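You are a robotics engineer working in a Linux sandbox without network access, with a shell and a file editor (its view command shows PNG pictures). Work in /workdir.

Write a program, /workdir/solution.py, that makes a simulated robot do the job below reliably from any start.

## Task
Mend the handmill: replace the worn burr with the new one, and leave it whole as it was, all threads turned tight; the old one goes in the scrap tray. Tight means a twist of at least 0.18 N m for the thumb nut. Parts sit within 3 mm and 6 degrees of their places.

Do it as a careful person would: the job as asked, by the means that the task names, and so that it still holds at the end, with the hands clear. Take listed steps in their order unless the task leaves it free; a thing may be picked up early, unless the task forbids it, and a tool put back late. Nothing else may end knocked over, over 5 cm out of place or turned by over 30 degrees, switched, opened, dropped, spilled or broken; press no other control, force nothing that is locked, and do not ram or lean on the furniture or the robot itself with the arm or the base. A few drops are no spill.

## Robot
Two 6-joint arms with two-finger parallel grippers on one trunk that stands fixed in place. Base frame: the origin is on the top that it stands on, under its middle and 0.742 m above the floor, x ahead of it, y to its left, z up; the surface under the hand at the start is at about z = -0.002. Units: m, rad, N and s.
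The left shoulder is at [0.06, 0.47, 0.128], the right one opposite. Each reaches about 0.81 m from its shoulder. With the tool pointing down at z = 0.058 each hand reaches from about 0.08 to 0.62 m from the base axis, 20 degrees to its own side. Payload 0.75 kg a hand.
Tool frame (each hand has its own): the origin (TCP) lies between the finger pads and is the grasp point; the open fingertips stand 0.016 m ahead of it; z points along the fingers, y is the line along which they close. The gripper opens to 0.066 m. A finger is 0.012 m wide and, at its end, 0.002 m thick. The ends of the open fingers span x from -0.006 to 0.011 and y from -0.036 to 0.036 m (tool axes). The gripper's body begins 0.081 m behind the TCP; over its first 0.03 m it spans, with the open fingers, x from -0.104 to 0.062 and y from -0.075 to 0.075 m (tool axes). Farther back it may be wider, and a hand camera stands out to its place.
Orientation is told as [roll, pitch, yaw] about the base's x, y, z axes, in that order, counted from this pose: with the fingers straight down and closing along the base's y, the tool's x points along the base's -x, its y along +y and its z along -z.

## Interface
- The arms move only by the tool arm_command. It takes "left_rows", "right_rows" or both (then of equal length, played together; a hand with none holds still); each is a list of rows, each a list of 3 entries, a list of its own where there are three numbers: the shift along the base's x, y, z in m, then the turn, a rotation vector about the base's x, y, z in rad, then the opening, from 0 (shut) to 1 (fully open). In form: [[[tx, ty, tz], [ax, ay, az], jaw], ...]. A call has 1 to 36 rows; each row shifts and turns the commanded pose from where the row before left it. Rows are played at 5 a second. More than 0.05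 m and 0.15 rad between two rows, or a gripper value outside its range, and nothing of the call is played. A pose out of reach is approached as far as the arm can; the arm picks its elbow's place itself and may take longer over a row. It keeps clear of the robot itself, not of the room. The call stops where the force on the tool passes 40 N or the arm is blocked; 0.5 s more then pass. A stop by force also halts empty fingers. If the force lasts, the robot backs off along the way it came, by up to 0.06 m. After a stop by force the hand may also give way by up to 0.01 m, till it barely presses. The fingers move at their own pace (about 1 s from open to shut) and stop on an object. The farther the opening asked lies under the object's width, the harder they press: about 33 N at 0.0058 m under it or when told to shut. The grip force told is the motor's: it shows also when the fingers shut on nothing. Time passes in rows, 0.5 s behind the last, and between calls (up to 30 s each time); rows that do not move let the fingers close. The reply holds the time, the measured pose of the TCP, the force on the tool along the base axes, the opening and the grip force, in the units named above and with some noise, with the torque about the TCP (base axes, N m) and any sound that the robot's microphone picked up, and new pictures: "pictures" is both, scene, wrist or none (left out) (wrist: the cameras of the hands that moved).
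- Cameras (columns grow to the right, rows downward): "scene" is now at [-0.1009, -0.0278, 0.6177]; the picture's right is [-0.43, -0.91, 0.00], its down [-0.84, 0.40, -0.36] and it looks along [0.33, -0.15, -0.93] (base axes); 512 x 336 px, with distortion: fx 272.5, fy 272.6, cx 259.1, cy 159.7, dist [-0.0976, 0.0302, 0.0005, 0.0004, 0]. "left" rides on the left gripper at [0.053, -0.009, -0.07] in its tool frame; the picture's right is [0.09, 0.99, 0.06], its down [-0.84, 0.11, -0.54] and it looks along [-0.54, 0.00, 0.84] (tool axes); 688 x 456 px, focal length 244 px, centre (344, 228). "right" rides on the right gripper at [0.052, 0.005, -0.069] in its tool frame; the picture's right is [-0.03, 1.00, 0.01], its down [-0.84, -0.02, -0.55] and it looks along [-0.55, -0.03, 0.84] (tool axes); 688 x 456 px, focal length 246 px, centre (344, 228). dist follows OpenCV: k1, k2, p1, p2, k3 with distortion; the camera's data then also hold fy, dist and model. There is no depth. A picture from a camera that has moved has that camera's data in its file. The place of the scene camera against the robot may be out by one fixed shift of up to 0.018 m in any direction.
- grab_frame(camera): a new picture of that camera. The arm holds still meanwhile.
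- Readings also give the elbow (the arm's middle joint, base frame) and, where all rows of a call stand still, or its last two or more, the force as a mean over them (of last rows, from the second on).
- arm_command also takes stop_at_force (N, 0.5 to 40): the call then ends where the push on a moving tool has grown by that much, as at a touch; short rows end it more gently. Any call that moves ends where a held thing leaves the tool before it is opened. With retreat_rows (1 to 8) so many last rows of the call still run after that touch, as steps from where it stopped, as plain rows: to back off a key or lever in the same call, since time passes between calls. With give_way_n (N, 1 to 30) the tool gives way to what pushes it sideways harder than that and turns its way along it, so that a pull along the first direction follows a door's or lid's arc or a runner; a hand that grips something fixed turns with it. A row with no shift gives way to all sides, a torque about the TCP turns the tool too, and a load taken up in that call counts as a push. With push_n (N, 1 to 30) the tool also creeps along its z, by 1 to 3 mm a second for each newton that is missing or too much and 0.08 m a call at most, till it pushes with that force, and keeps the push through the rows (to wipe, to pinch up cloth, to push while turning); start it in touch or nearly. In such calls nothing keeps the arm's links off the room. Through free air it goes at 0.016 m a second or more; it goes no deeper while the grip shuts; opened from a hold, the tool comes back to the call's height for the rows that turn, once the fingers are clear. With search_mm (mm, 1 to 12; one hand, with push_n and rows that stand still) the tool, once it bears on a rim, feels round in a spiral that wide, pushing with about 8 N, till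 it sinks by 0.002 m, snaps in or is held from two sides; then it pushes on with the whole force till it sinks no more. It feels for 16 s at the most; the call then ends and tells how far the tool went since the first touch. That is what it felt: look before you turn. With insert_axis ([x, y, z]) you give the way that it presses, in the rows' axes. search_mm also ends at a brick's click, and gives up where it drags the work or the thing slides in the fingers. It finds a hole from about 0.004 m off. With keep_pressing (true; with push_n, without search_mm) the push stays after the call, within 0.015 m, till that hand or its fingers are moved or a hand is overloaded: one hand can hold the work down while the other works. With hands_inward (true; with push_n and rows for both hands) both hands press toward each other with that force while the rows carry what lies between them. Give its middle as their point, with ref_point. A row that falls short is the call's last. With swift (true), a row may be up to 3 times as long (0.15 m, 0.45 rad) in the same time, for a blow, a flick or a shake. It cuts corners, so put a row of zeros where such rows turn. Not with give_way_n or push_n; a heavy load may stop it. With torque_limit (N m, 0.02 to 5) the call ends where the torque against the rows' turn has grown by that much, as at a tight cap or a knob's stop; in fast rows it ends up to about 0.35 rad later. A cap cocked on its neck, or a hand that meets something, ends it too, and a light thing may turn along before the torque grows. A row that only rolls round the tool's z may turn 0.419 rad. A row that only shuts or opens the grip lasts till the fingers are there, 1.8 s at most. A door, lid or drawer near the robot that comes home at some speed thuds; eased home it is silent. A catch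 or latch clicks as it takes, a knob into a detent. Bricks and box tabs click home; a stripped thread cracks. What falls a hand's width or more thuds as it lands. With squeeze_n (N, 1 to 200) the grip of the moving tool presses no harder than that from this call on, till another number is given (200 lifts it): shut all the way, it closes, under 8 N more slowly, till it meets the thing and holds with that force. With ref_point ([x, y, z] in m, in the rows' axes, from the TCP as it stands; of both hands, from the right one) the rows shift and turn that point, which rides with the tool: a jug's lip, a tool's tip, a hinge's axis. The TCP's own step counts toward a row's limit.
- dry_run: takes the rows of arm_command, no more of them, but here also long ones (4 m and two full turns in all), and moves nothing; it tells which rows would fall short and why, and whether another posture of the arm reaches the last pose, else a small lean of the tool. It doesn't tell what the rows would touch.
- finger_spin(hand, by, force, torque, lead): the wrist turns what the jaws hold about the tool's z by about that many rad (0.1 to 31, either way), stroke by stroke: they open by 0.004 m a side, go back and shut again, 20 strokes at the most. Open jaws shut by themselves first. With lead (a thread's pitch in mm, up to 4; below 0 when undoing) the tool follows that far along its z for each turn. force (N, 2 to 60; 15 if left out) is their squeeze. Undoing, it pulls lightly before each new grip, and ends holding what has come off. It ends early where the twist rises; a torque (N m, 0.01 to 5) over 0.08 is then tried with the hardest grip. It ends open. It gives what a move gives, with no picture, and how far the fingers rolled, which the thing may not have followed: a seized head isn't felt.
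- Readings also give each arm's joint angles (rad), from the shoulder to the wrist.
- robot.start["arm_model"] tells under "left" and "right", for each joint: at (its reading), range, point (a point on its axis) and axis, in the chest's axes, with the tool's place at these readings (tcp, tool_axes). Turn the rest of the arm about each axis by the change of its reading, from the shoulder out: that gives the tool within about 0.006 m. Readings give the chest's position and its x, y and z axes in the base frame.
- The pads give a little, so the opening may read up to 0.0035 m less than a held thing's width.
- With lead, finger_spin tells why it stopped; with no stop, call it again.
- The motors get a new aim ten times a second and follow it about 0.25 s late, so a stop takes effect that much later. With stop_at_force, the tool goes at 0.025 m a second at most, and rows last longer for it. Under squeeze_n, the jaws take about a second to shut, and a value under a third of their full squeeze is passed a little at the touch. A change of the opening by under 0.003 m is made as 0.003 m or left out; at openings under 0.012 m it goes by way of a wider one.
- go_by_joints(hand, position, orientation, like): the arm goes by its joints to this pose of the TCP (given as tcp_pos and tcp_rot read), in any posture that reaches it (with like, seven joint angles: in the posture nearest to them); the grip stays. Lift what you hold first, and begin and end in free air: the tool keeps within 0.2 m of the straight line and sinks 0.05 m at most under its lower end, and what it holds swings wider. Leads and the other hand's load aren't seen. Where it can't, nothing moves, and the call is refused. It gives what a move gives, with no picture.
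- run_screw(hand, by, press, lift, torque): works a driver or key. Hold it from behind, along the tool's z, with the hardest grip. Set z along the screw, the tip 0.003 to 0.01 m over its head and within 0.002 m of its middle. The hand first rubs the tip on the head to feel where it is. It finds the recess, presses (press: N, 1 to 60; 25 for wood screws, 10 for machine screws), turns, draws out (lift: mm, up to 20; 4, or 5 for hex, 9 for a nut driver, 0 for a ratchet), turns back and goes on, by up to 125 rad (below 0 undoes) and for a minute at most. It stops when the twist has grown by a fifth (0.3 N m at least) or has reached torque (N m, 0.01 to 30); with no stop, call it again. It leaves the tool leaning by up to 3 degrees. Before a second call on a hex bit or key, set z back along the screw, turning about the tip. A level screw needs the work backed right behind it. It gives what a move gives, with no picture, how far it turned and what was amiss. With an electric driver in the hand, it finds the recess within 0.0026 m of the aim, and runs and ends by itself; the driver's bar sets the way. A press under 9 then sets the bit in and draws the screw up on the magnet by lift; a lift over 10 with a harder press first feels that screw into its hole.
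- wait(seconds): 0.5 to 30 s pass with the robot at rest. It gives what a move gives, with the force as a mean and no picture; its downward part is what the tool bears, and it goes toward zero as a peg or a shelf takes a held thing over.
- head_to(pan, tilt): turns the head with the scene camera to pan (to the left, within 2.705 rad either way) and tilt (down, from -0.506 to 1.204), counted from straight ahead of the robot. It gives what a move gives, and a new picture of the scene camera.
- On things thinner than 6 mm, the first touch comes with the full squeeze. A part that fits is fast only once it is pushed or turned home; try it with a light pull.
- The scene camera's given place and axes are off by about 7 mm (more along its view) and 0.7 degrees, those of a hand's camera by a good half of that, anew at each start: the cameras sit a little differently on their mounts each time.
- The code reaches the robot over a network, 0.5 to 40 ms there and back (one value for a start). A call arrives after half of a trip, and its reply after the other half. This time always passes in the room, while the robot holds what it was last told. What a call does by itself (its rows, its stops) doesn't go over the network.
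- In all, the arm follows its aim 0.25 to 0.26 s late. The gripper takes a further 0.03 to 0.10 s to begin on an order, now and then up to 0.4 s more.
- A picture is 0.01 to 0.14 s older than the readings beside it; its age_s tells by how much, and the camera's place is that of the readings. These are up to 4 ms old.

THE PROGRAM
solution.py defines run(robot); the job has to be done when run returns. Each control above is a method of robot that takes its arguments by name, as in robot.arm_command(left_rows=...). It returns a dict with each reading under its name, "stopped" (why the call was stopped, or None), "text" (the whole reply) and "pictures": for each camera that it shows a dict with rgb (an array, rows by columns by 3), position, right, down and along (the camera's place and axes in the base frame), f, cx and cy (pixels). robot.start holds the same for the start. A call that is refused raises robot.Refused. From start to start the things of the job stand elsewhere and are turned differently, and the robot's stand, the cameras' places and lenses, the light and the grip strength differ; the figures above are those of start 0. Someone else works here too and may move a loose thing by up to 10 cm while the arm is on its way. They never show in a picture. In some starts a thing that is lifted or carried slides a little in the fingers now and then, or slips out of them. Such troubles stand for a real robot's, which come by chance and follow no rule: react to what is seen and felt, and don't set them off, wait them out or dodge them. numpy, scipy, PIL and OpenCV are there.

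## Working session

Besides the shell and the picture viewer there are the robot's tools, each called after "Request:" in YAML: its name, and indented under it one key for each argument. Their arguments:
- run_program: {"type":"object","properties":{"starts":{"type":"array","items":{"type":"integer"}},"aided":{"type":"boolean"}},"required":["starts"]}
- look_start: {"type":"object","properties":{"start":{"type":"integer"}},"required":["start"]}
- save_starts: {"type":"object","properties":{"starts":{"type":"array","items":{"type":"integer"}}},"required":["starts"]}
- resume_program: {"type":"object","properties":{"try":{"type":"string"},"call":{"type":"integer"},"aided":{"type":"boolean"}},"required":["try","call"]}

Start 0 reads:
clock: 0.0
left_tcp_pos: [0.3006, 0.4697, 0.3525]
left_tcp_rot: [0.002, 0.016, 0.0]
left_ft_force: [1.0, -0.3, -0.2]
left_moment: [-0.01, 0.0, 0.0]
left_finger_gap: 0.066
left_grasp_force: 0.2
left_joint angles: [0.002, -0.298, 0.0, 1.457, -0.002, 1.998, 0.002]
left_elbow: [0.0289, 0.47, 0.432]
right_tcp_pos: [0.2705, -0.2299, 0.3569]
right_tcp_rot: [-0.012, 0.012, 0.002]
right_ft_force: [0.7, -0.5, 0.1]
right_moment: [0.01, 0.0, -0.01]
right_finger_gap: 0.066
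right_grasp_force: 0.0
right_joint angles: [0.85, -0.028, 0.0, 1.162, 0.002, 2.026, 0.848]
right_elbow: [0.0941, -0.4319, 0.43]
chest position: [-0.0001, 0.0, 0.128]
chest axes: [[1.0, 0.0001, 0.0], [-0.0001, 1.0, 0.0], [0.0, 0.0, 1.0]]
head pan, tilt: [-0.44, 1.201]
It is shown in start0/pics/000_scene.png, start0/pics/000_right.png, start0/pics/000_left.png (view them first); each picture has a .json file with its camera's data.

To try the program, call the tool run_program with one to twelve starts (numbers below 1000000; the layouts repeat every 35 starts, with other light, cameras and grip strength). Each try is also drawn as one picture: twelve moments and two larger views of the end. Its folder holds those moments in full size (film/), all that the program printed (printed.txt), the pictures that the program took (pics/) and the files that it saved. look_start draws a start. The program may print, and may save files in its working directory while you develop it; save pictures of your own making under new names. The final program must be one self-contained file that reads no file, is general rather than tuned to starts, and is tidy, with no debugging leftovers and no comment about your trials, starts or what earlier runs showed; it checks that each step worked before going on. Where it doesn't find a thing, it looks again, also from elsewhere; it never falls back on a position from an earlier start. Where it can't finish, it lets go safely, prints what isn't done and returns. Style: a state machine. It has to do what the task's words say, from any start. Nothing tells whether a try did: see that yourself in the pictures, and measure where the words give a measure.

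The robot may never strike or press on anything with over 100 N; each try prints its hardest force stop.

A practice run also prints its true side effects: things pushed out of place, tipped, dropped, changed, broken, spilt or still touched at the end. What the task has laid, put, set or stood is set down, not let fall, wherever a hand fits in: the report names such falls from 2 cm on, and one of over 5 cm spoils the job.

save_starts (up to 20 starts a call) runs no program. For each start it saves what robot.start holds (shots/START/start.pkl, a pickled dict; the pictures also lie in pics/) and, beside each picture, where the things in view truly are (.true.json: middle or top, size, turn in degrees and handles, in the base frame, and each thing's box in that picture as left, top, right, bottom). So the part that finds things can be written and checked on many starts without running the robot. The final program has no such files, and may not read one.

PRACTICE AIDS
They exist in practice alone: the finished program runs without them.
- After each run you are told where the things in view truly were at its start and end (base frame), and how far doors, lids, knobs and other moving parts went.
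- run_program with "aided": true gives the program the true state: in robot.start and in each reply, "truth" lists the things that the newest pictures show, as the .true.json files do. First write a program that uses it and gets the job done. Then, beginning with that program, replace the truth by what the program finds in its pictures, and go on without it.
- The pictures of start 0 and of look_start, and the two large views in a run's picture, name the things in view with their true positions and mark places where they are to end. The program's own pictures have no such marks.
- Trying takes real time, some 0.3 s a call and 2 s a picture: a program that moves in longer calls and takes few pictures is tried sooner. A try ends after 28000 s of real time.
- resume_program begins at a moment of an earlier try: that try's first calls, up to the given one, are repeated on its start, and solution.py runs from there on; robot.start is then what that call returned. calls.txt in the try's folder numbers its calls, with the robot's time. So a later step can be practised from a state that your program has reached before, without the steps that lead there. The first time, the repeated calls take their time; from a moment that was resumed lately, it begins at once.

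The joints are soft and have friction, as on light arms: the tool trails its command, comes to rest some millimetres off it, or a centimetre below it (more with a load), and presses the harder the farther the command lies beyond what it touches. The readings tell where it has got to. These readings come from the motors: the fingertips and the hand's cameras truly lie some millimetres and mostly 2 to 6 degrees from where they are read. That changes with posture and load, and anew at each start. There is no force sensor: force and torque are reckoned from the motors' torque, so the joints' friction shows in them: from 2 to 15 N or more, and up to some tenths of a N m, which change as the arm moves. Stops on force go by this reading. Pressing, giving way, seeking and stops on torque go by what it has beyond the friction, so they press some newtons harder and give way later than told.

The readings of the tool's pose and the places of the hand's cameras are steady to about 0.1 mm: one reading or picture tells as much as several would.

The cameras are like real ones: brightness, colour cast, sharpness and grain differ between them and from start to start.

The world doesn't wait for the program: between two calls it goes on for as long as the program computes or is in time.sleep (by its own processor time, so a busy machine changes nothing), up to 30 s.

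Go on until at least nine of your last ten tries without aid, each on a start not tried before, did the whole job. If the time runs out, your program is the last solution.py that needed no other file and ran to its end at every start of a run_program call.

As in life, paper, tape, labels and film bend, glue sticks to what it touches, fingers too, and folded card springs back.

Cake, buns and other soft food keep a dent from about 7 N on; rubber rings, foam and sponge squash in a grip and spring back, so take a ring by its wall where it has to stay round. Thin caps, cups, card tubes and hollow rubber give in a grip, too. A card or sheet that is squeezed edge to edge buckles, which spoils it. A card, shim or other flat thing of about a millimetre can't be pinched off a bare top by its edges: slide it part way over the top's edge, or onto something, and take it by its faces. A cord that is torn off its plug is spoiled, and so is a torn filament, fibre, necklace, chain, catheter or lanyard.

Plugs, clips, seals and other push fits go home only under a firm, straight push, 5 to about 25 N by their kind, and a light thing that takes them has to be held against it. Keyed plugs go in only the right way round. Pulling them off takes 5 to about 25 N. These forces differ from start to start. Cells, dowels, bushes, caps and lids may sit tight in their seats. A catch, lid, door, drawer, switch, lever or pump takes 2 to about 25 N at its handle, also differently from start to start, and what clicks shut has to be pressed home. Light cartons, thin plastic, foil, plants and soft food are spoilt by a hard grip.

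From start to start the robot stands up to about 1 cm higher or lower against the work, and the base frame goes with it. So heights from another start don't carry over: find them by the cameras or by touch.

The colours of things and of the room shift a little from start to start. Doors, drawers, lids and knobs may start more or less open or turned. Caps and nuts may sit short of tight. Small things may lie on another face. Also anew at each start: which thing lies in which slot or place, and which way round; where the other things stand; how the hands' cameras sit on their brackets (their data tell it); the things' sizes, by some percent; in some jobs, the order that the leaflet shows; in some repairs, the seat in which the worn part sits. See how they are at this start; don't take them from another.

```bash
cd /workdir; ls -laR . | head -50; cat start0/pics/*.json
```

```text
.:
total 16
drwxr-xr-x  4 agent agent 4096 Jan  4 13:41 .
drwxr-xr-x 22 root  root  4096 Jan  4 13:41 ..
drwxr-xr-x  2 agent agent 4096 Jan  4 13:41 pics
drwxr-xr-x  3 agent agent 4096 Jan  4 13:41 start0

./pics:
total 8
drwxr-xr-x 2 agent agent 4096 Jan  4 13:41 .
drwxr-xr-x 4 agent agent 4096 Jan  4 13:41 ..

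./start0:
total 12
drwxr-xr-x 3 agent agent 4096 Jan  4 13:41 .
drwxr-xr-x 4 agent agent 4096 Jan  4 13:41 ..
drwxr-xr-x 2 agent agent 4096 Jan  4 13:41 pics

./start0/pics:
total 1092
drwxr-xr-x 2 agent agent   4096 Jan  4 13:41 .
drwxr-xr-x 3 agent agent   4096 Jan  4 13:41 ..
-rw-r--r-- 1 agent agent    200 Jan  1  1970 000_left.json
-rw-r--r-- 1 agent agent 384005 Jan  1  1970 000_left.png
-rw-r--r-- 1 agent agent    199 Jan  1  1970 000_right.json
-rw-r--r-- 1 agent agent 461443 Jan  1  1970 000_right.png
-rw-r--r-- 1 agent agent    277 Jan  1  1970 000_scene.json
-rw-r--r-- 1 agent agent 247159 Jan  1  1970 000_scene.png
{"position": [0.2489, 0.4605, 0.4236], "right": [-0.0899, 0.9941, -0.0609], "down": [0.8437, 0.1085, 0.5258], "along": [0.5294, -0.0042, -0.8484], "f": 243.7, "cx": 344.0, "cy": 228.0, "age_s": 0.019}{"position": [0.2183, -0.2241, 0.4252], "right": [0.0321, 0.9992, -0.0261], "down": [0.8423, -0.013, 0.5389], "along": [0.5381, -0.0393, -0.842], "f": 245.5, "cx": 344.0, "cy": 228.0, "age_s": 0.039}{"position": [-0.1009, -0.0278, 0.6177], "right": [-0.4254, -0.905, 0.0], "down": [-0.8435, 0.3965, -0.3624], "along": [0.3279, -0.1541, -0.932], "f": 272.5, "cx": 259.1, "cy": 159.7, "fy": 272.6, "dist": [-0.0976, 0.0302, 0.0005, 0.0004, 0], "model": "radial", "age_s": 0.015}
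```

View /workdir/start0/pics/000_scene.png

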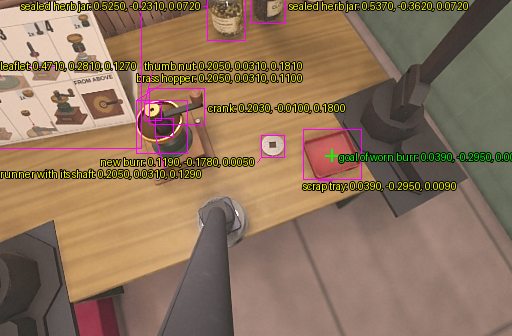

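View /workdir/start0/pics/000_right.png

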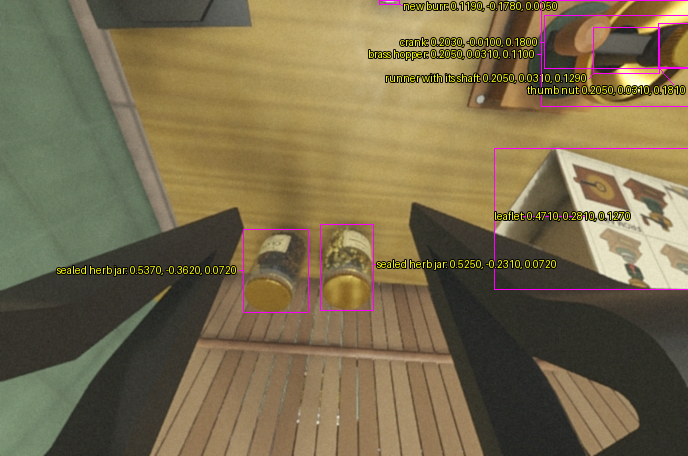

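View /workdir/start0/pics/000_left.png

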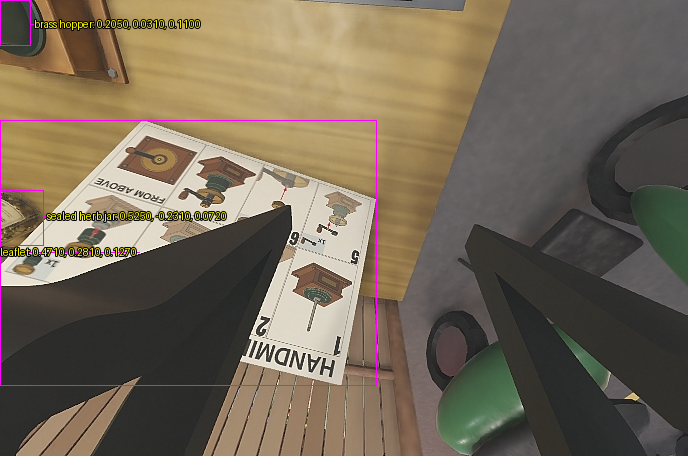

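Request:
save_starts:
  starts: [0,1,2,3,4,5,6,7,8,9,10,11,12,13,14,15,16,17,18,19]

```text
shots/0: start.pkl, pics/000_scene.true.json, pics/000_right.true.json, pics/000_left.true.json
shots/1: start.pkl, pics/000_scene.true.json, pics/000_right.true.json, pics/000_left.true.json
shots/2: start.pkl, pics/000_scene.true.json, pics/000_right.true.json, pics/000_left.true.json
shots/3: start.pkl, pics/000_scene.true.json, pics/000_right.true.json, pics/000_left.true.json
shots/4: start.pkl, pics/000_scene.true.json, pics/000_right.true.json, pics/000_left.true.json
shots/5: start.pkl, pics/000_scene.true.json, pics/000_right.true.json, pics/000_left.true.json
shots/6: start.pkl, pics/000_scene.true.json, pics/000_right.true.json, pics/000_left.true.json
shots/7: start.pkl, pics/000_scene.true.json, pics/000_right.true.json, pics/000_left.true.json
shots/8: start.pkl, pics/000_scene.true.json, pics/000_right.true.json, pics/000_left.true.json
shots/9: start.pkl, pics/000_scene.true.json, pics/000_right.true.json, pics/000_left.true.json
shots/10: start.pkl, pics/000_scene.true.json, pics/000_right.true.json, pics/000_left.true.json
shots/11: start.pkl, pics/000_scene.true.json, pics/000_right.true.json, pics/000_left.true.json
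shots/12: start.pkl, pics/000_scene.true.json, pics/000_right.true.json, pics/000_left.true.json
shots/13: start.pkl, pics/000_scene.true.json, pics/000_right.true.json, pics/000_left.true.json
shots/14: start.pkl, pics/000_scene.true.json, pics/000_right.true.json, pics/000_left.true.json
shots/15: start.pkl, pics/000_scene.true.json, pics/000_right.true.json, pics/000_left.true.json
shots/16: start.pkl, pics/000_scene.true.json, pics/000_right.true.json, pics/000_left.true.json
shots/17: start.pkl, pics/000_scene.true.json, pics/000_right.true.json, pics/000_left.true.json
shots/18: start.pkl, pics/000_scene.true.json, pics/000_right.true.json, pics/000_left.true.json
shots/19: start.pkl, pics/000_scene.true.json, pics/000_right.true.json, pics/000_left.true.json
```

```bash
cd /workdir; nproc; free -g; python3 -V; python3 -c "import cv2, scipy, numpy; print(cv2.__version__, scipy.__version__, numpy.__version__)"; pip list 2>/dev/null | head -50
```

```text
2
               total        used        free      shared  buff/cache   available
Mem:               3           0           3           0           0           3
Swap:              0           0           0
Python 3.13.15
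4.12.0 1.16.1 2.3.5
```

Request:
save_starts:
  starts: [20,21,22,23,24,25,26,27,28,29,30,31,32,33,34]

```text
shots/20: start.pkl, pics/000_scene.true.json, pics/000_right.true.json, pics/000_left.true.json
shots/21: start.pkl, pics/000_scene.true.json, pics/000_right.true.json, pics/000_left.true.json
shots/22: start.pkl, pics/000_scene.true.json, pics/000_right.true.json, pics/000_left.true.json
shots/23: start.pkl, pics/000_scene.true.json, pics/000_right.true.json, pics/000_left.true.json
shots/24: start.pkl, pics/000_scene.true.json, pics/000_right.true.json, pics/000_left.true.json
shots/25: start.pkl, pics/000_scene.true.json, pics/000_right.true.json, pics/000_left.true.json
shots/26: start.pkl, pics/000_scene.true.json, pics/000_right.true.json, pics/000_left.true.json
shots/27: start.pkl, pics/000_scene.true.json, pics/000_right.true.json, pics/000_left.true.json
shots/28: start.pkl, pics/000_scene.true.json, pics/000_right.true.json, pics/000_left.true.json
shots/29: start.pkl, pics/000_scene.true.json, pics/000_right.true.json, pics/000_left.true.json
shots/30: start.pkl, pics/000_scene.true.json, pics/000_right.true.json, pics/000_left.true.json
shots/31: start.pkl, pics/000_scene.true.json, pics/000_right.true.json, pics/000_left.true.json
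shots/32: start.pkl, pics/000_scene.true.json, pics/000_right.true.json, pics/000_left.true.json
shots/33: start.pkl, pics/000_scene.true.json, pics/000_right.true.json, pics/000_left.true.json
shots/34: start.pkl, pics/000_scene.true.json, pics/000_right.true.json, pics/000_left.true.json
```

```bash
cd /workdir; ls shots/0 shots/0/pics; cat shots/0/pics/*.true.json; python3 -c "
import pickle
d=pickle.load(open('shots/0/start.pkl','rb'))
for k,v in d.items():
    if k=='pictures':
        for c,p in v.items(): print(c,{a:(b if a!='rgb' else b.shape) for a,b in p.items()})
    else: print(k,repr(v))
"
```

```text
shots/0:
pics
start.pkl

shots/0/pics:
000_left.json
000_left.png
000_left.true.json
000_right.json
000_right.png
000_right.true.json
000_scene.json
000_scene.png
000_scene.true.json
{"time_s": 0.0, "things": [{"name": "new burr", "centre": [0.119, -0.178, 0.005], "size": [0.054, 0.054, 0.013], "yaw": -20.0, "tilt": 0, "foot_top_z": [-0.002, 0.011]}, {"name": "runner with its shaft", "centre": [0.205, 0.031, 0.129], "size": [0.054, 0.054, 0.084], "yaw": -94.0, "tilt": 0, "foot_top_z": [0.087, 0.171]}, {"name": "brass hopper", "centre": [0.205, 0.031, 0.11], "size": [0.091, 0.091, 0.084], "yaw": -94.0, "tilt": 0, "foot_top_z": [0.068, 0.152], "box": [0, 0, 30, 45]}, {"name": "crank", "centre": [0.203, -0.01, 0.18], "size": [0.109, 0.029, 0.044], "yaw": -94.0, "tilt": 4, "foot_top_z": [0.154, 0.206]}, {"name": "thumb nut", "centre": [0.205, 0.031, 0.181], "size": [0.029, 0.029, 0.015], "yaw": -42.0, "tilt": 0, "foot_top_z": [0.173, 0.189]}, {"name": "scrap tray", "top": [0.039, -0.295, 0.002], "size": [0.108, 0.092], "yaw": -98.0}, {"name": "leaflet", "centre": [0.471, 0.281, 0.127], "size": [0.408, 0.187, 0.258], "yaw": -105.0, "tilt": 0, "foot_top_z": [-0.002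, 0.256], "box": [0, 120, 376, 385]}, {"name": "sealed herb jar", "centre": [0.525, -0.231, 0.072], "size": [0.092, 0.092, 0.146], "yaw": -132.0, "tilt": 0, "foot_top_z": [-0.002, 0.145], "box": [0, 190, 43, 245]}, {"name": "sealed herb jar", "centre": [0.537, -0.362, 0.072], "size": [0.092, 0.092, 0.146], "yaw": -65.0, "tilt": 0, "foot_top_z": [-0.002, 0.145]}, {"name": "scrap tray", "centre": [0.039, -0.295, 0.009], "size": [0.114, 0.098, 0.021], "yaw": -98.0, "tilt": 0, "foot_top_z": [-0.002, 0.019]}]}{"time_s": 0.0, "things": [{"name": "new burr", "centre": [0.119, -0.178, 0.005], "size": [0.054, 0.054, 0.013], "yaw": -20.0, "tilt": 0, "foot_top_z": [-0.002, 0.011], "box": [379, 0, 399, 4]}, {"name": "runner with its shaft", "centre": [0.205, 0.031, 0.129], "size": [0.054, 0.054, 0.084], "yaw": -94.0, "tilt": 0, "foot_top_z": [0.087, 0.171], "box": [593, 27, 659, 73]}, {"name": "brass hopper", "centre": [0.205, 0.031, 0.11], "size": [0.091, 0.091, 0.084], "yaw": -94.0, "tilt": 0, "foot_top_z": [0.068, 0.152], "box": [541, 0, 688, 106]}, {"name": "crank", "centre": [0.203, -0.01, 0.18], "size": [0.109, 0.029, 0.044], "yaw": -94.0, "tilt": 4, "foot_top_z": [0.154, 0.206], "box": [544, 15, 688, 68]}, {"name": "thumb nut", "centre": [0.205, 0.031, 0.181], "size": [0.029, 0.029, 0.015], "yaw": -42.0, "tilt": 0, "foot_top_z": [0.173, 0.189], "box": [658, 23, 688, 67]}, {"name": "scrap tray", "top": [0.039, -0.295, 0.002], "size": [0.108, 0.092], "yaw": -98.0}, {"name": "leaflet", "centre": [0.471, 0.281, 0.127], "size": [0.408, 0.187, 0.258], "yaw": -105.0, "tilt": 0, "foot_top_z": [-0.002, 0.256], "box": [494, 148, 688, 289]}, {"name": "sealed herb jar", "centre": [0.525, -0.231, 0.072], "size": [0.092, 0.092, 0.146], "yaw": -132.0, "tilt": 0, "foot_top_z": [-0.002, 0.145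], "box": [320, 224, 373, 310]}, {"name": "sealed herb jar", "centre": [0.537, -0.362, 0.072], "size": [0.092, 0.092, 0.146], "yaw": -65.0, "tilt": 0, "foot_top_z": [-0.002, 0.145], "box": [243, 229, 308, 312]}, {"name": "scrap tray", "centre": [0.039, -0.295, 0.009], "size": [0.114, 0.098, 0.021], "yaw": -98.0, "tilt": 0, "foot_top_z": [-0.002, 0.019]}]}{"time_s": 0.0, "things": [{"name": "new burr", "centre": [0.119, -0.178, 0.005], "size": [0.054, 0.054, 0.013], "yaw": -20.0, "tilt": 0, "foot_top_z": [-0.002, 0.011], "box": [261, 135, 284, 157]}, {"name": "runner with its shaft", "centre": [0.205, 0.031, 0.129], "size": [0.054, 0.054, 0.084], "yaw": -94.0, "tilt": 0, "foot_top_z": [0.087, 0.171], "box": [155, 118, 173, 136]}, {"name": "brass hopper", "centre": [0.205, 0.031, 0.11], "size": [0.091, 0.091, 0.084], "yaw": -94.0, "tilt": 0, "foot_top_z": [0.068, 0.152], "box": [136, 100, 187, 153]}, {"name": "crank", "centre": [0.203, -0.01, 0.18], "size": [0.109, 0.029, 0.044], "yaw": -94.0, "tilt": 4, "foot_top_z": [0.154, 0.206], "box": [149, 88, 204, 124]}, {"name": "thumb nut", "centre": [0.205, 0.031, 0.181], "size": [0.029, 0.029, 0.015], "yaw": -42.0, "tilt": 0, "foot_top_z": [0.173, 0.189], "box": [144, 103, 161, 120]}, {"name": "scrap tray", "top": [0.039, -0.295, 0.002], "size": [0.108, 0.092], "yaw": -98.0}, {"name": "leaflet", "centre": [0.471, 0.281, 0.127], "size": [0.408, 0.187, 0.258], "yaw": -105.0, "tilt": 0, "foot_top_z": [-0.002, 0.256], "box": [-16, -6, 141, 148]}, {"name": "sealed herb jar", "centre": [0.525, -0.231, 0.072], "size": [0.092, 0.092, 0.146], "yaw": -132.0, "tilt": 0, "foot_top_z": [-0.002, 0.145], "box": [207, -25, 245, 40]}, {"name": "sealed herb jar", "centre": [0.537, -0.362, 0.072], "size": [0.092, 0.092, 0.146], "yaw": -65.0, "tilt":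 0, "foot_top_z": [-0.002, 0.145], "box": [251, -26, 285, 23]}, {"name": "scrap tray", "centre": [0.039, -0.295, 0.009], "size": [0.114, 0.098, 0.021], "yaw": -98.0, "tilt": 0, "foot_top_z": [-0.002, 0.019], "box": [303, 129, 361, 179]}]}stopped None
text 'clock: 0.0\nleft_tcp_pos: [0.3006, 0.4697, 0.3525]\nleft_tcp_rot: [0.002, 0.016, 0.0]\nleft_ft_force: [1.0, -0.3, -0.2]\nleft_moment: [-0.01, 0.0, 0.0]\nleft_finger_gap: 0.066\nleft_grasp_force: 0.2\nleft_joint angles: [0.002, -0.298, 0.0, 1.457, -0.002, 1.998, 0.002]\nleft_elbow: [0.0289, 0.47, 0.432]\nright_tcp_pos: [0.2705, -0.2299, 0.3569]\nright_tcp_rot: [-0.012, 0.012, 0.002]\nright_ft_force: [0.7, -0.5, 0.1]\nright_moment: [0.01, 0.0, -0.01]\nright_finger_gap: 0.066\nright_grasp_force: 0.0\nright_joint angles: [0.85, -0.028, 0.0, 1.162, 0.002, 2.026, 0.848]\nright_elbow: [0.0941, -0.4319, 0.43]\nchest position: [-0.0001, 0.0, 0.128]\nchest axes: [[1.0, 0.0001, 0.0], [-0.0001, 1.0, 0.0], [0.0, 0.0, 1.0]]\nhead pan, tilt: [-0.44, 1.201]'
clock 0.0
left_tcp_pos [0.3006, 0.4697, 0.3525]
left_tcp_rot [0.002, 0.016, 0.0]
left_ft_force [1.0, -0.3, -0.2]
left_moment [-0.01, 0.0, 0.0]
left_finger_gap 0.066
left_grasp_force 0.2
left_joint angles [0.002, -0.298, 0.0, 1.457, -0.002, 1.998, 0.002]
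left_elbow [0.0289, 0.47, 0.432]
right_tcp_pos [0.2705, -0.2299, 0.3569]
right_tcp_rot [-0.012, 0.012, 0.002]
right_ft_force [0.7, -0.5, 0.1]
right_moment [0.01, 0.0, -0.01]
right_finger_gap 0.066
right_grasp_force 0.0
right_joint angles [0.85, -0.028, 0.0, 1.162, 0.002, 2.026, 0.848]
right_elbow [0.0941, -0.4319, 0.43]
chest position [-0.0001, 0.0, 0.128]
chest axes [[1.0, 0.0001, 0.0], [-0.0001, 1.0, 0.0], [0.0, 0.0, 1.0]]
head pan, tilt [-0.44, 1.201]
scene {'position': array([-0.1009, -0.0278,  0.6177]), 'right': array([-0.4254, -0.905 ,  0.    ]), 'down': array([-0.8435,  0.3965, -0.3624]), 'along': array([ 0.3279, -0.1541, -0.932 ]), 'f': 272.5, 'cx': 259.1, 'cy': 159.7, 'fy': 272.6, 'dist': array([-0.0976,  0.0302,  0.0005,  0.0004,  0.    ]), 'model': 'radial', 'age_s': 0.015, 'rgb': (336, 512, 3)}
right {'position': array([ 0.2183, -0.2241,  0.4252]), 'right': array([ 0.0321,  0.9992, -0.0261]), 'down': array([ 0.8423, -0.013 ,  0.5389]), 'along': array([ 0.5381, -0.0393, -0.842 ]), 'f': 245.5, 'cx': 344.0, 'cy': 228.0, 'age_s': 0.039, 'rgb': (456, 688, 3)}
left {'position': array([0.2489, 0.4605, 0.4236]), 'right': array([-0.0899,  0.9941, -0.0609]), 'down': array([0.8437, 0.1085, 0.5258]), 'along': array([ 0.5294, -0.0042, -0.8484]), 'f': 243.7, 'cx': 344.0, 'cy': 228.0, 'age_s': 0.019, 'rgb': (456, 688, 3)}
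arm_model {'left': {'at': [0.00244, -0.29793, 0.0, 1.45735, -0.00175, 1.99858, 0.00105], 'range': [[-3.05433, 3.05433], [-1.81514, 1.22173], [0.0, 0.0], [0.03491, 3.10669], [-3.05433, 3.05433], [-1.8326, 2.19911], [-3.05433, 3.05433]], 'point': [[0.06, 0.47, -0.048], [0.06, 0.47, 0.0], [0.06, 0.47, 0.0], [0.0289, 0.4701, 0.3043], [0.2122, 0.4696, 0.3843], [0.3039, 0.4694, 0.4242], [0.3021, 0.4696, 0.3195]], 'axis': [[0.0, 0.0, -1.0], [0.0025, 1.0, 0.0], [0.0, 0.0, 0.0], [0.0025, 1.0, 0.0], [-0.9166, 0.0023, -0.3998], [0.0018, 1.0, 0.0017], [0.0165, -0.0017, 0.9999]], 'slides': [False, False, False, False, False, False, False], 'tcp': [0.3006, 0.4697, 0.2245], 'tool_axes': [[-0.9999, -0.0001, 0.0157], [-0.0001, 1.0, 0.0017], [-0.0157, 0.0017, -0.9999]]}, 'right': {'at': [0.8505, -0.02845, 0.0, 1.16256, 0.00192, 2.0258, 0.8484], 'range': [[-3.05433, 3.05433], [-1.81514, 1.22173], [0.0, 0.0], [0.03491, 3.10669], [-3.05433, 3.05433], [-1.8326, 2.19911], [-3.05433, 3.05433]], 'point': [[0.06, -0.47, -0.048], [0.06, -0.47, 0.0], [0.06, -0.47, 0.0], [0.0936, -0.4317, 0.3016], [0.2132, -0.2955, 0.3862], [0.2729, -0.2274, 0.4285], [0.2715, -0.2287, 0.3238]], 'axis': [[0.0, 0.0, 1.0], [-0.7516, 0.6596, 0.0], [0.0, 0.0, 0.0], [-0.7516, 0.6596, 0.0], [0.5977, 0.681, 0.423], [-0.7521, 0.659, 0.0018], [-0.0134, -0.0126, -0.9998]], 'slides': [False, False, False, False, False, False, False], 'tcp': [0.2703, -0.2299, 0.2288], 'tool_axes': [[-0.9999, -0.002, 0.0126], [-0.0022, 0.9999, -0.0126], [-0.0126, -0.0126, -0.9998]]}}
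```

```bash
cd /workdir; python3 -c "
import json,pickle
for s in range(35):
    t=json.load(open(f'shots/{s}/pics/000_scene.true.json'))['things']
    d=pickle.load(open(f'shots/{s}/start.pkl','rb'))
    print('==',s,d['head pan, tilt'],d['left_tcp_pos'],d['right_tcp_pos'])
    for x in t:
        if 'centre' in x and x['name'] not in ('sealed herb jar',):
            print('  ',x['name'][:12].ljust(12),x['centre'],x['size'],x['yaw'],x['tilt'],x['foot_top_z'])
" > truth_all.txt; head -120 truth_all.txt
python3 -c "
import cv2,numpy as np
for k in range(3):
    ims=[cv2.imread(f'/workdir/shots/{s}/pics/000_scene.png') for s in range(12*k,min(35,12*k+12))]
    while len(ims)<12: ims.append(ims[0]*0)
    cv2.imwrite(f'/workdir/pics/m{k}.png',np.vstack([np.hstack(ims[i*3:i*3+3]) for i in range(4)]))
"
```

```text
== 0 [-0.44, 1.201] [0.3006, 0.4697, 0.3525] [0.2705, -0.2299, 0.3569]
   new burr     [0.119, -0.178, 0.005] [0.054, 0.054, 0.013] -20.0 0 [-0.002, 0.011]
   runner with  [0.205, 0.031, 0.129] [0.054, 0.054, 0.084] -94.0 0 [0.087, 0.171]
   brass hopper [0.205, 0.031, 0.11] [0.091, 0.091, 0.084] -94.0 0 [0.068, 0.152]
   crank        [0.203, -0.01, 0.18] [0.109, 0.029, 0.044] -94.0 4 [0.154, 0.206]
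   thumb nut    [0.205, 0.031, 0.181] [0.029, 0.029, 0.015] -42.0 0 [0.173, 0.189]
   leaflet      [0.471, 0.281, 0.127] [0.408, 0.187, 0.258] -105.0 0 [-0.002, 0.256]
   scrap tray   [0.039, -0.295, 0.009] [0.114, 0.098, 0.021] -98.0 0 [-0.002, 0.019]
== 1 [-0.187, 1.143] [0.2994, 0.4707, 0.3243] [0.3291, -0.3535, 0.3309]
   new burr     [0.355, -0.324, 0.004] [0.053, 0.053, 0.012] -52.0 0 [-0.002, 0.01]
   runner with  [0.149, 0.002, 0.125] [0.053, 0.053, 0.082] -83.0 0 [0.084, 0.166]
   brass hopper [0.149, 0.002, 0.106] [0.088, 0.088, 0.082] -83.0 0 [0.065, 0.147]
   crank        [0.154, -0.036, 0.176] [0.106, 0.028, 0.043] -83.0 0 [0.155, 0.198]
   thumb nut    [0.149, 0.002, 0.174] [0.028, 0.028, 0.015] -83.0 0 [0.167, 0.182]
   leaflet      [0.347, 0.38, 0.124] [0.401, 0.184, 0.253] -72.0 0 [-0.002, 0.251]
   scrap tray   [0.248, -0.15, 0.008] [0.119, 0.093, 0.021] 95.0 0 [-0.002, 0.018]
== 2 [-0.271, 1.201] [0.3003, 0.4712, 0.3235] [0.2533, -0.1385, 0.3284]
   new burr     [0.135, -0.15, 0.003] [0.052, 0.052, 0.012] -140.0 0 [-0.003, 0.009]
   runner with  [0.122, 0.082, 0.124] [0.052, 0.052, 0.081] -91.0 0 [0.083, 0.164]
   brass hopper [0.122, 0.082, 0.105] [0.088, 0.088, 0.081] -91.0 0 [0.064, 0.146]
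   crank        [0.121, 0.042, 0.174] [0.105, 0.028, 0.043] -91.0 2 [0.15, 0.197]
   thumb nut    [0.122, 0.082, 0.174] [0.028, 0.028, 0.015] 164.0 0 [0.166, 0.181]
   leaflet      [0.419, 0.331, 0.136] [0.439, 0.201, 0.277] -102.0 0 [-0.003, 0.274]
   scrap tray   [0.01, -0.249, 0.007] [0.111, 0.1, 0.021] -86.0 0 [-0.003, 0.018]
== 3 [-0.424, 1.201] [0.2999, 0.4708, 0.324] [0.2948, -0.195, 0.3301]
   new burr     [0.22, -0.175, 0.005] [0.052, 0.052, 0.012] 123.0 0 [-0.001, 0.011]
   runner with  [0.172, 0.054, 0.125] [0.052, 0.052, 0.081] -85.0 0 [0.084, 0.166]
   brass hopper [0.172, 0.054, 0.106] [0.088, 0.088, 0.081] -85.0 0 [0.066, 0.147]
   crank        [0.175, 0.016, 0.176] [0.105, 0.028, 0.043] -85.0 0 [0.155, 0.198]
   thumb nut    [0.172, 0.054, 0.174] [0.028, 0.028, 0.015] -85.0 0 [0.167, 0.182]
   leaflet      [0.351, 0.312, 0.14] [0.448, 0.205, 0.283] -81.0 0 [-0.001, 0.281]
   scrap tray   [0.063, -0.291, 0.009] [0.113, 0.092, 0.021] -95.0 0 [-0.001, 0.019]
== 4 [-0.26, 0.988] [0.3, 0.4697, 0.3353] [0.2827, -0.309, 0.3412]
   new burr     [0.236, -0.143, 0.003] [0.056, 0.056, 0.013] -72.0 0 [-0.003, 0.01]
   runner with  [0.15, -0.031, 0.132] [0.056, 0.056, 0.087] -96.0 0 [0.088, 0.175]
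   brass hopper [0.15, -0.031, 0.112] [0.094, 0.094, 0.087] -96.0 0 [0.068, 0.155]
   crank        [0.146, -0.073, 0.184] [0.112, 0.03, 0.046] -96.0 4 [0.157, 0.21]
   thumb nut    [0.15, -0.031, 0.185] [0.03, 0.03, 0.016] -26.0 0 [0.177, 0.193]
   scrap tray   [0.243, -0.382, 0.008] [0.117, 0.1, 0.022] 81.0 0 [-0.003, 0.018]
   leaflet      [0.426, 0.259, 0.124] [0.403, 0.185, 0.255] -94.0 0 [-0.003, 0.252]
== 5 [-0.204, 1.201] [0.3, 0.4697, 0.3265] [0.2976, -0.1921, 0.3323]
   new burr     [0.148, -0.167, 0.005] [0.053, 0.053, 0.012] 56.0 0 [-0.001, 0.011]
   runner with  [0.2, 0.046, 0.127] [0.053, 0.053, 0.082] -94.0 0 [0.086, 0.168]
   brass hopper [0.2, 0.046, 0.108] [0.089, 0.089, 0.082] -94.0 0 [0.067, 0.149]
   crank        [0.197, 0.007, 0.179] [0.106, 0.028, 0.043] -94.0 0 [0.157, 0.2]
   thumb nut    [0.2, 0.046, 0.176] [0.028, 0.028, 0.015] -94.0 0 [0.169, 0.184]
   leaflet      [0.469, 0.243, 0.14] [0.447, 0.205, 0.282] -77.0 0 [-0.001, 0.281]
   scrap tray   [0.076, -0.285, 0.01] [0.116, 0.093, 0.021] -89.0 0 [-0.001, 0.02]
== 6 [-0.271, 1.014] [0.3001, 0.4686, 0.3233] [0.255, -0.1346, 0.329]
   new burr     [0.164, -0.35, -0.001] [0.054, 0.054, 0.013] 33.0 0 [-0.008, 0.005]
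   runner with  [0.138, 0.082, 0.123] [0.054, 0.054, 0.084] -86.0 0 [0.081, 0.165]
   brass hopper [0.138, 0.082, 0.104] [0.091, 0.091, 0.084] -86.0 0 [0.062, 0.146]
   crank        [0.141, 0.041, 0.173] [0.108, 0.029, 0.044] -86.0 5 [0.146, 0.2]
   thumb nut    [0.138, 0.082, 0.175] [0.029, 0.029, 0.015] 106.0 0 [0.168, 0.183]
   leaflet      [0.337, 0.392, 0.128] [0.43, 0.197, 0.271] -90.0 0 [-0.008, 0.264]
   scrap tray   [0.226, -0.162, 0.003] [0.118, 0.099, 0.022] 126.0 0 [-0.008, 0.014]
== 7 [-0.33, 1.187] [0.2998, 0.4697, 0.3234] [0.2863, -0.2081, 0.3278]
   new burr     [0.176, -0.15, -0.002] [0.054, 0.054, 0.012] 157.0 0 [-0.008, 0.004]
   runner with  [0.199, 0.04, 0.122] [0.054, 0.054, 0.083] -95.0 0 [0.08, 0.163]
   brass hopper [0.199, 0.04, 0.102] [0.09, 0.09, 0.083] -95.0 0 [0.061, 0.144]
   crank        [0.196, -0.001, 0.172] [0.108, 0.029, 0.044] -95.0 4 [0.146, 0.197]
   thumb nut    [0.199, 0.04, 0.173] [0.029, 0.029, 0.015] -23.0 0 [0.165, 0.181]
   leaflet      [0.462, 0.359, 0.13] [0.437, 0.2, 0.276] -105.0 0 [-0.008, 0.268]
   scrap tray   [0.122, -0.304, 0.003] [0.118, 0.094, 0.021] 169.0 0 [-0.008, 0.013]
== 8 [-0.349, 0.988] [0.3001, 0.4712, 0.3346] [0.2663, -0.3232, 0.3394]
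   new burr     [0.268, -0.23, 0.0] [0.056, 0.056, 0.013] 1.0 0 [-0.006, 0.007]
   runner with  [0.159, 0.011, 0.129] [0.056, 0.056, 0.087] -86.0 0 [0.086, 0.173]
   brass hopper [0.159, 0.011, 0.109] [0.094, 0.094, 0.087] -86.0 0 [0.066, 0.153]
   crank        [0.161, -0.03, 0.184] [0.112, 0.03, 0.046] -86.0 0 [0.161, 0.207]
   thumb nut    [0.159, 0.011, 0.181] [0.03, 0.03, 0.016] -86.0 0 [0.173, 0.189]
   leaflet      [0.362, 0.355, 0.133] [0.441, 0.202, 0.279] -72.0 0 [-0.006, 0.272]
   scrap tray   [0.098, -0.28, 0.005] [0.113, 0.096, 0.022] -19.0 0 [-0.006, 0.015]
== 9 [-0.042, 1.201] [0.2998, 0.4699, 0.327] [0.2559, -0.1337, 0.3308]
   new burr     [0.041, -0.261, 0.003] [0.053, 0.053, 0.012] 120.0 0 [-0.003, 0.009]
   runner with  [0.187, 0.062, 0.125] [0.053, 0.053, 0.083] -87.0 0 [0.084, 0.167]
   brass hopper [0.187, 0.062, 0.106] [0.089, 0.089, 0.083] -87.0 0 [0.065, 0.148]
   crank        [0.189, 0.022, 0.176] [0.107, 0.028, 0.044] -87.0 3 [0.151, 0.2]
   thumb nut    [0.187, 0.062, 0.176] [0.028, 0.028, 0.015] -128.0 0 [0.169, 0.184]
   scrap tray   [0.205, -0.163, 0.007] [0.114, 0.092, 0.02] 175.0 0 [-0.003, 0.017]
   leaflet      [0.482, 0.288, 0.121] [0.393, 0.18, 0.249] -91.0 0 [-0.003, 0.245]
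== 10 [-0.349, 1.038] [0.2629, 0.1229, 0.3338] [0.2713, -0.1002, 0.3332]
   new burr     [0.129, -0.173, -0.002] [0.055, 0.055, 0.013] 94.0 0 [-0.009, 0.004]
   runner with  [0.195, 0.096, 0.126] [0.055, 0.055, 0.086] -85.0 0 [0.082, 0.169]
   brass hopper [0.195, 0.096, 0.106] [0.093, 0.093, 0.086] -85.0 0 [0.063, 0.149]
   crank        [0.198, 0.056, 0.18] [0.111, 0.03, 0.046] -85.0 0 [0.157, 0.203]
   thumb nut    [0.195, 0.096, 0.178] [0.03, 0.03, 0.016] -85.0 0 [0.17, 0.186]
   scrap tray   [0.328, -0.102, 0.002] [0.114, 0.096, 0.021] -121.0 0 [-0.009, 0.012]
   leaflet      [0.401, 0.392, 0.116] [0.394, 0.181, 0.249] -81.0 0 [-0.009, 0.24]
== 11 [-0.286, 1.094] [0.3002, 0.4688, 0.3235] [0.289, -0.2041, 0.3279]
   new burr     [0.216, -0.125, 0.001] [0.053, 0.053, 0.012] -11.0 0 [-0.005, 0.007]
   runner with  [0.192, 0.041, 0.123] [0.053, 0.053, 0.082] -89.0 0 [0.081, 0.164]
   brass hopper [0.192, 0.041, 0.104] [0.089, 0.089, 0.082] -89.0 0 [0.063, 0.145]
   crank        [0.192, 0.002, 0.174] [0.106, 0.028, 0.043] -89.0 0 [0.153, 0.196]
   thumb nut    [0.192, 0.041, 0.172] [0.028, 0.028, 0.015] -89.0 0 [0.165, 0.18]
   leaflet      [0.435, 0.389, 0.119] [0.395, 0.181, 0.25] -72.0 0 [-0.005, 0.244]
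   scrap tray   [0.173, -0.305, 0.005] [0.118, 0.099, 0.022] -97.0 0 [-0.005, 0.016]
== 12 [-0.075, 1.059] [0.2999, 0.4688, 0.3252] [0.2545, -0.136, 0.3315]
   new burr     [0.159, -0.285, 0.0] [0.054, 0.054, 0.013] 138.0 0 [-0.007, 0.006]
   runner with  [0.192, 0.057, 0.125] [0.054, 0.054, 0.084] -87.0 0 [0.083, 0.167]
   brass hopper [0.192, 0.057, 0.105] [0.091, 0.091, 0.084] -87.0 0 [0.063, 0.148]
   crank        [0.195, 0.017, 0.178] [0.109, 0.029, 0.045] -87.0 0 [0.156, 0.2]
   thumb nut    [0.192, 0.057, 0.176] [0.029, 0.029, 0.016] -87.0 0 [0.168, 0.184]
   leaflet      [0.408, 0.344, 0.12] [0.402, 0.184, 0.254] -95.0 0 [-0.007, 0.247]
   scrap tray   [0.284, -0.159, 0.004] [0.116, 0.096, 0.021] 101.0 0 [-0.007, 0.015]
== 13 [-0.108, 1.127] [0.2647, 0.1177, 0.3293] [0.264, -0.1169, 0.3294]
   new burr     [0.277, -0.061, 0.004] [0.052, 0.052, 0.012] -146.0 0 [-0.002, 0.01]
   runner with  [0.145, 0.061, 0.125] [0.052, 0.052, 0.081] -86.0 0 [0.084, 0.165]
   brass hopper [0.145, 0.061, 0.106] [0.088, 0.088, 0.081] -86.0 0 [0.065, 0.147]
   crank        [0.148, 0.021, 0.174] [0.105, 0.028, 0.043] -86.0 4 [0.148, 0.199]
   thumb nut    [0.145, 0.061, 0.175] [0.028, 0.028, 0.015] 1.0 0 [0.168, 0.183]
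   leaflet      [0.383, 0.359, 0.13] [0.418, 0.192, 0.264] -76.0 0 [-0.002, 0.262]
   scrap tray   [0.061, -0.238, 0.008] [0.112, 0.099, 0.021] 90.0 0 [-0.002, 0.019]
== 14 [-0.264, 1.197] [0.2998, 0.4711, 0.3238] [0.2859, -0.2078, 0.3302]
   new burr     [0.084, -0.1, 0.001] [0.054, 0.054, 0.012] 2.0 0 [-0.005, 0.007]
   runner with  [0.196, 0.029, 0.124] [0.054, 0.054, 0.083] -90.0 0 [0.083, 0.166]
   brass hopper [0.196, 0.029, 0.105] [0.09, 0.09, 0.083] -90.0 0 [0.064, 0.147]
   crank        [0.196, -0.011, 0.176] [0.108, 0.029, 0.044] -90.0 1 [0.153, 0.199]
   thumb nut    [0.196, 0.029, 0.175] [0.029, 0.029, 0.015] 11.0 0 [0.167, 0.183]
   leaflet      [0.449, 0.345, 0.131] [0.432, 0.198, 0.273] -76.0 0 [-0.005, 0.268]
   scrap tray   [0.297, -0.369, 0.005] [0.112, 0.093, 0.021] 142.0 0 [-0.005, 0.016]
```

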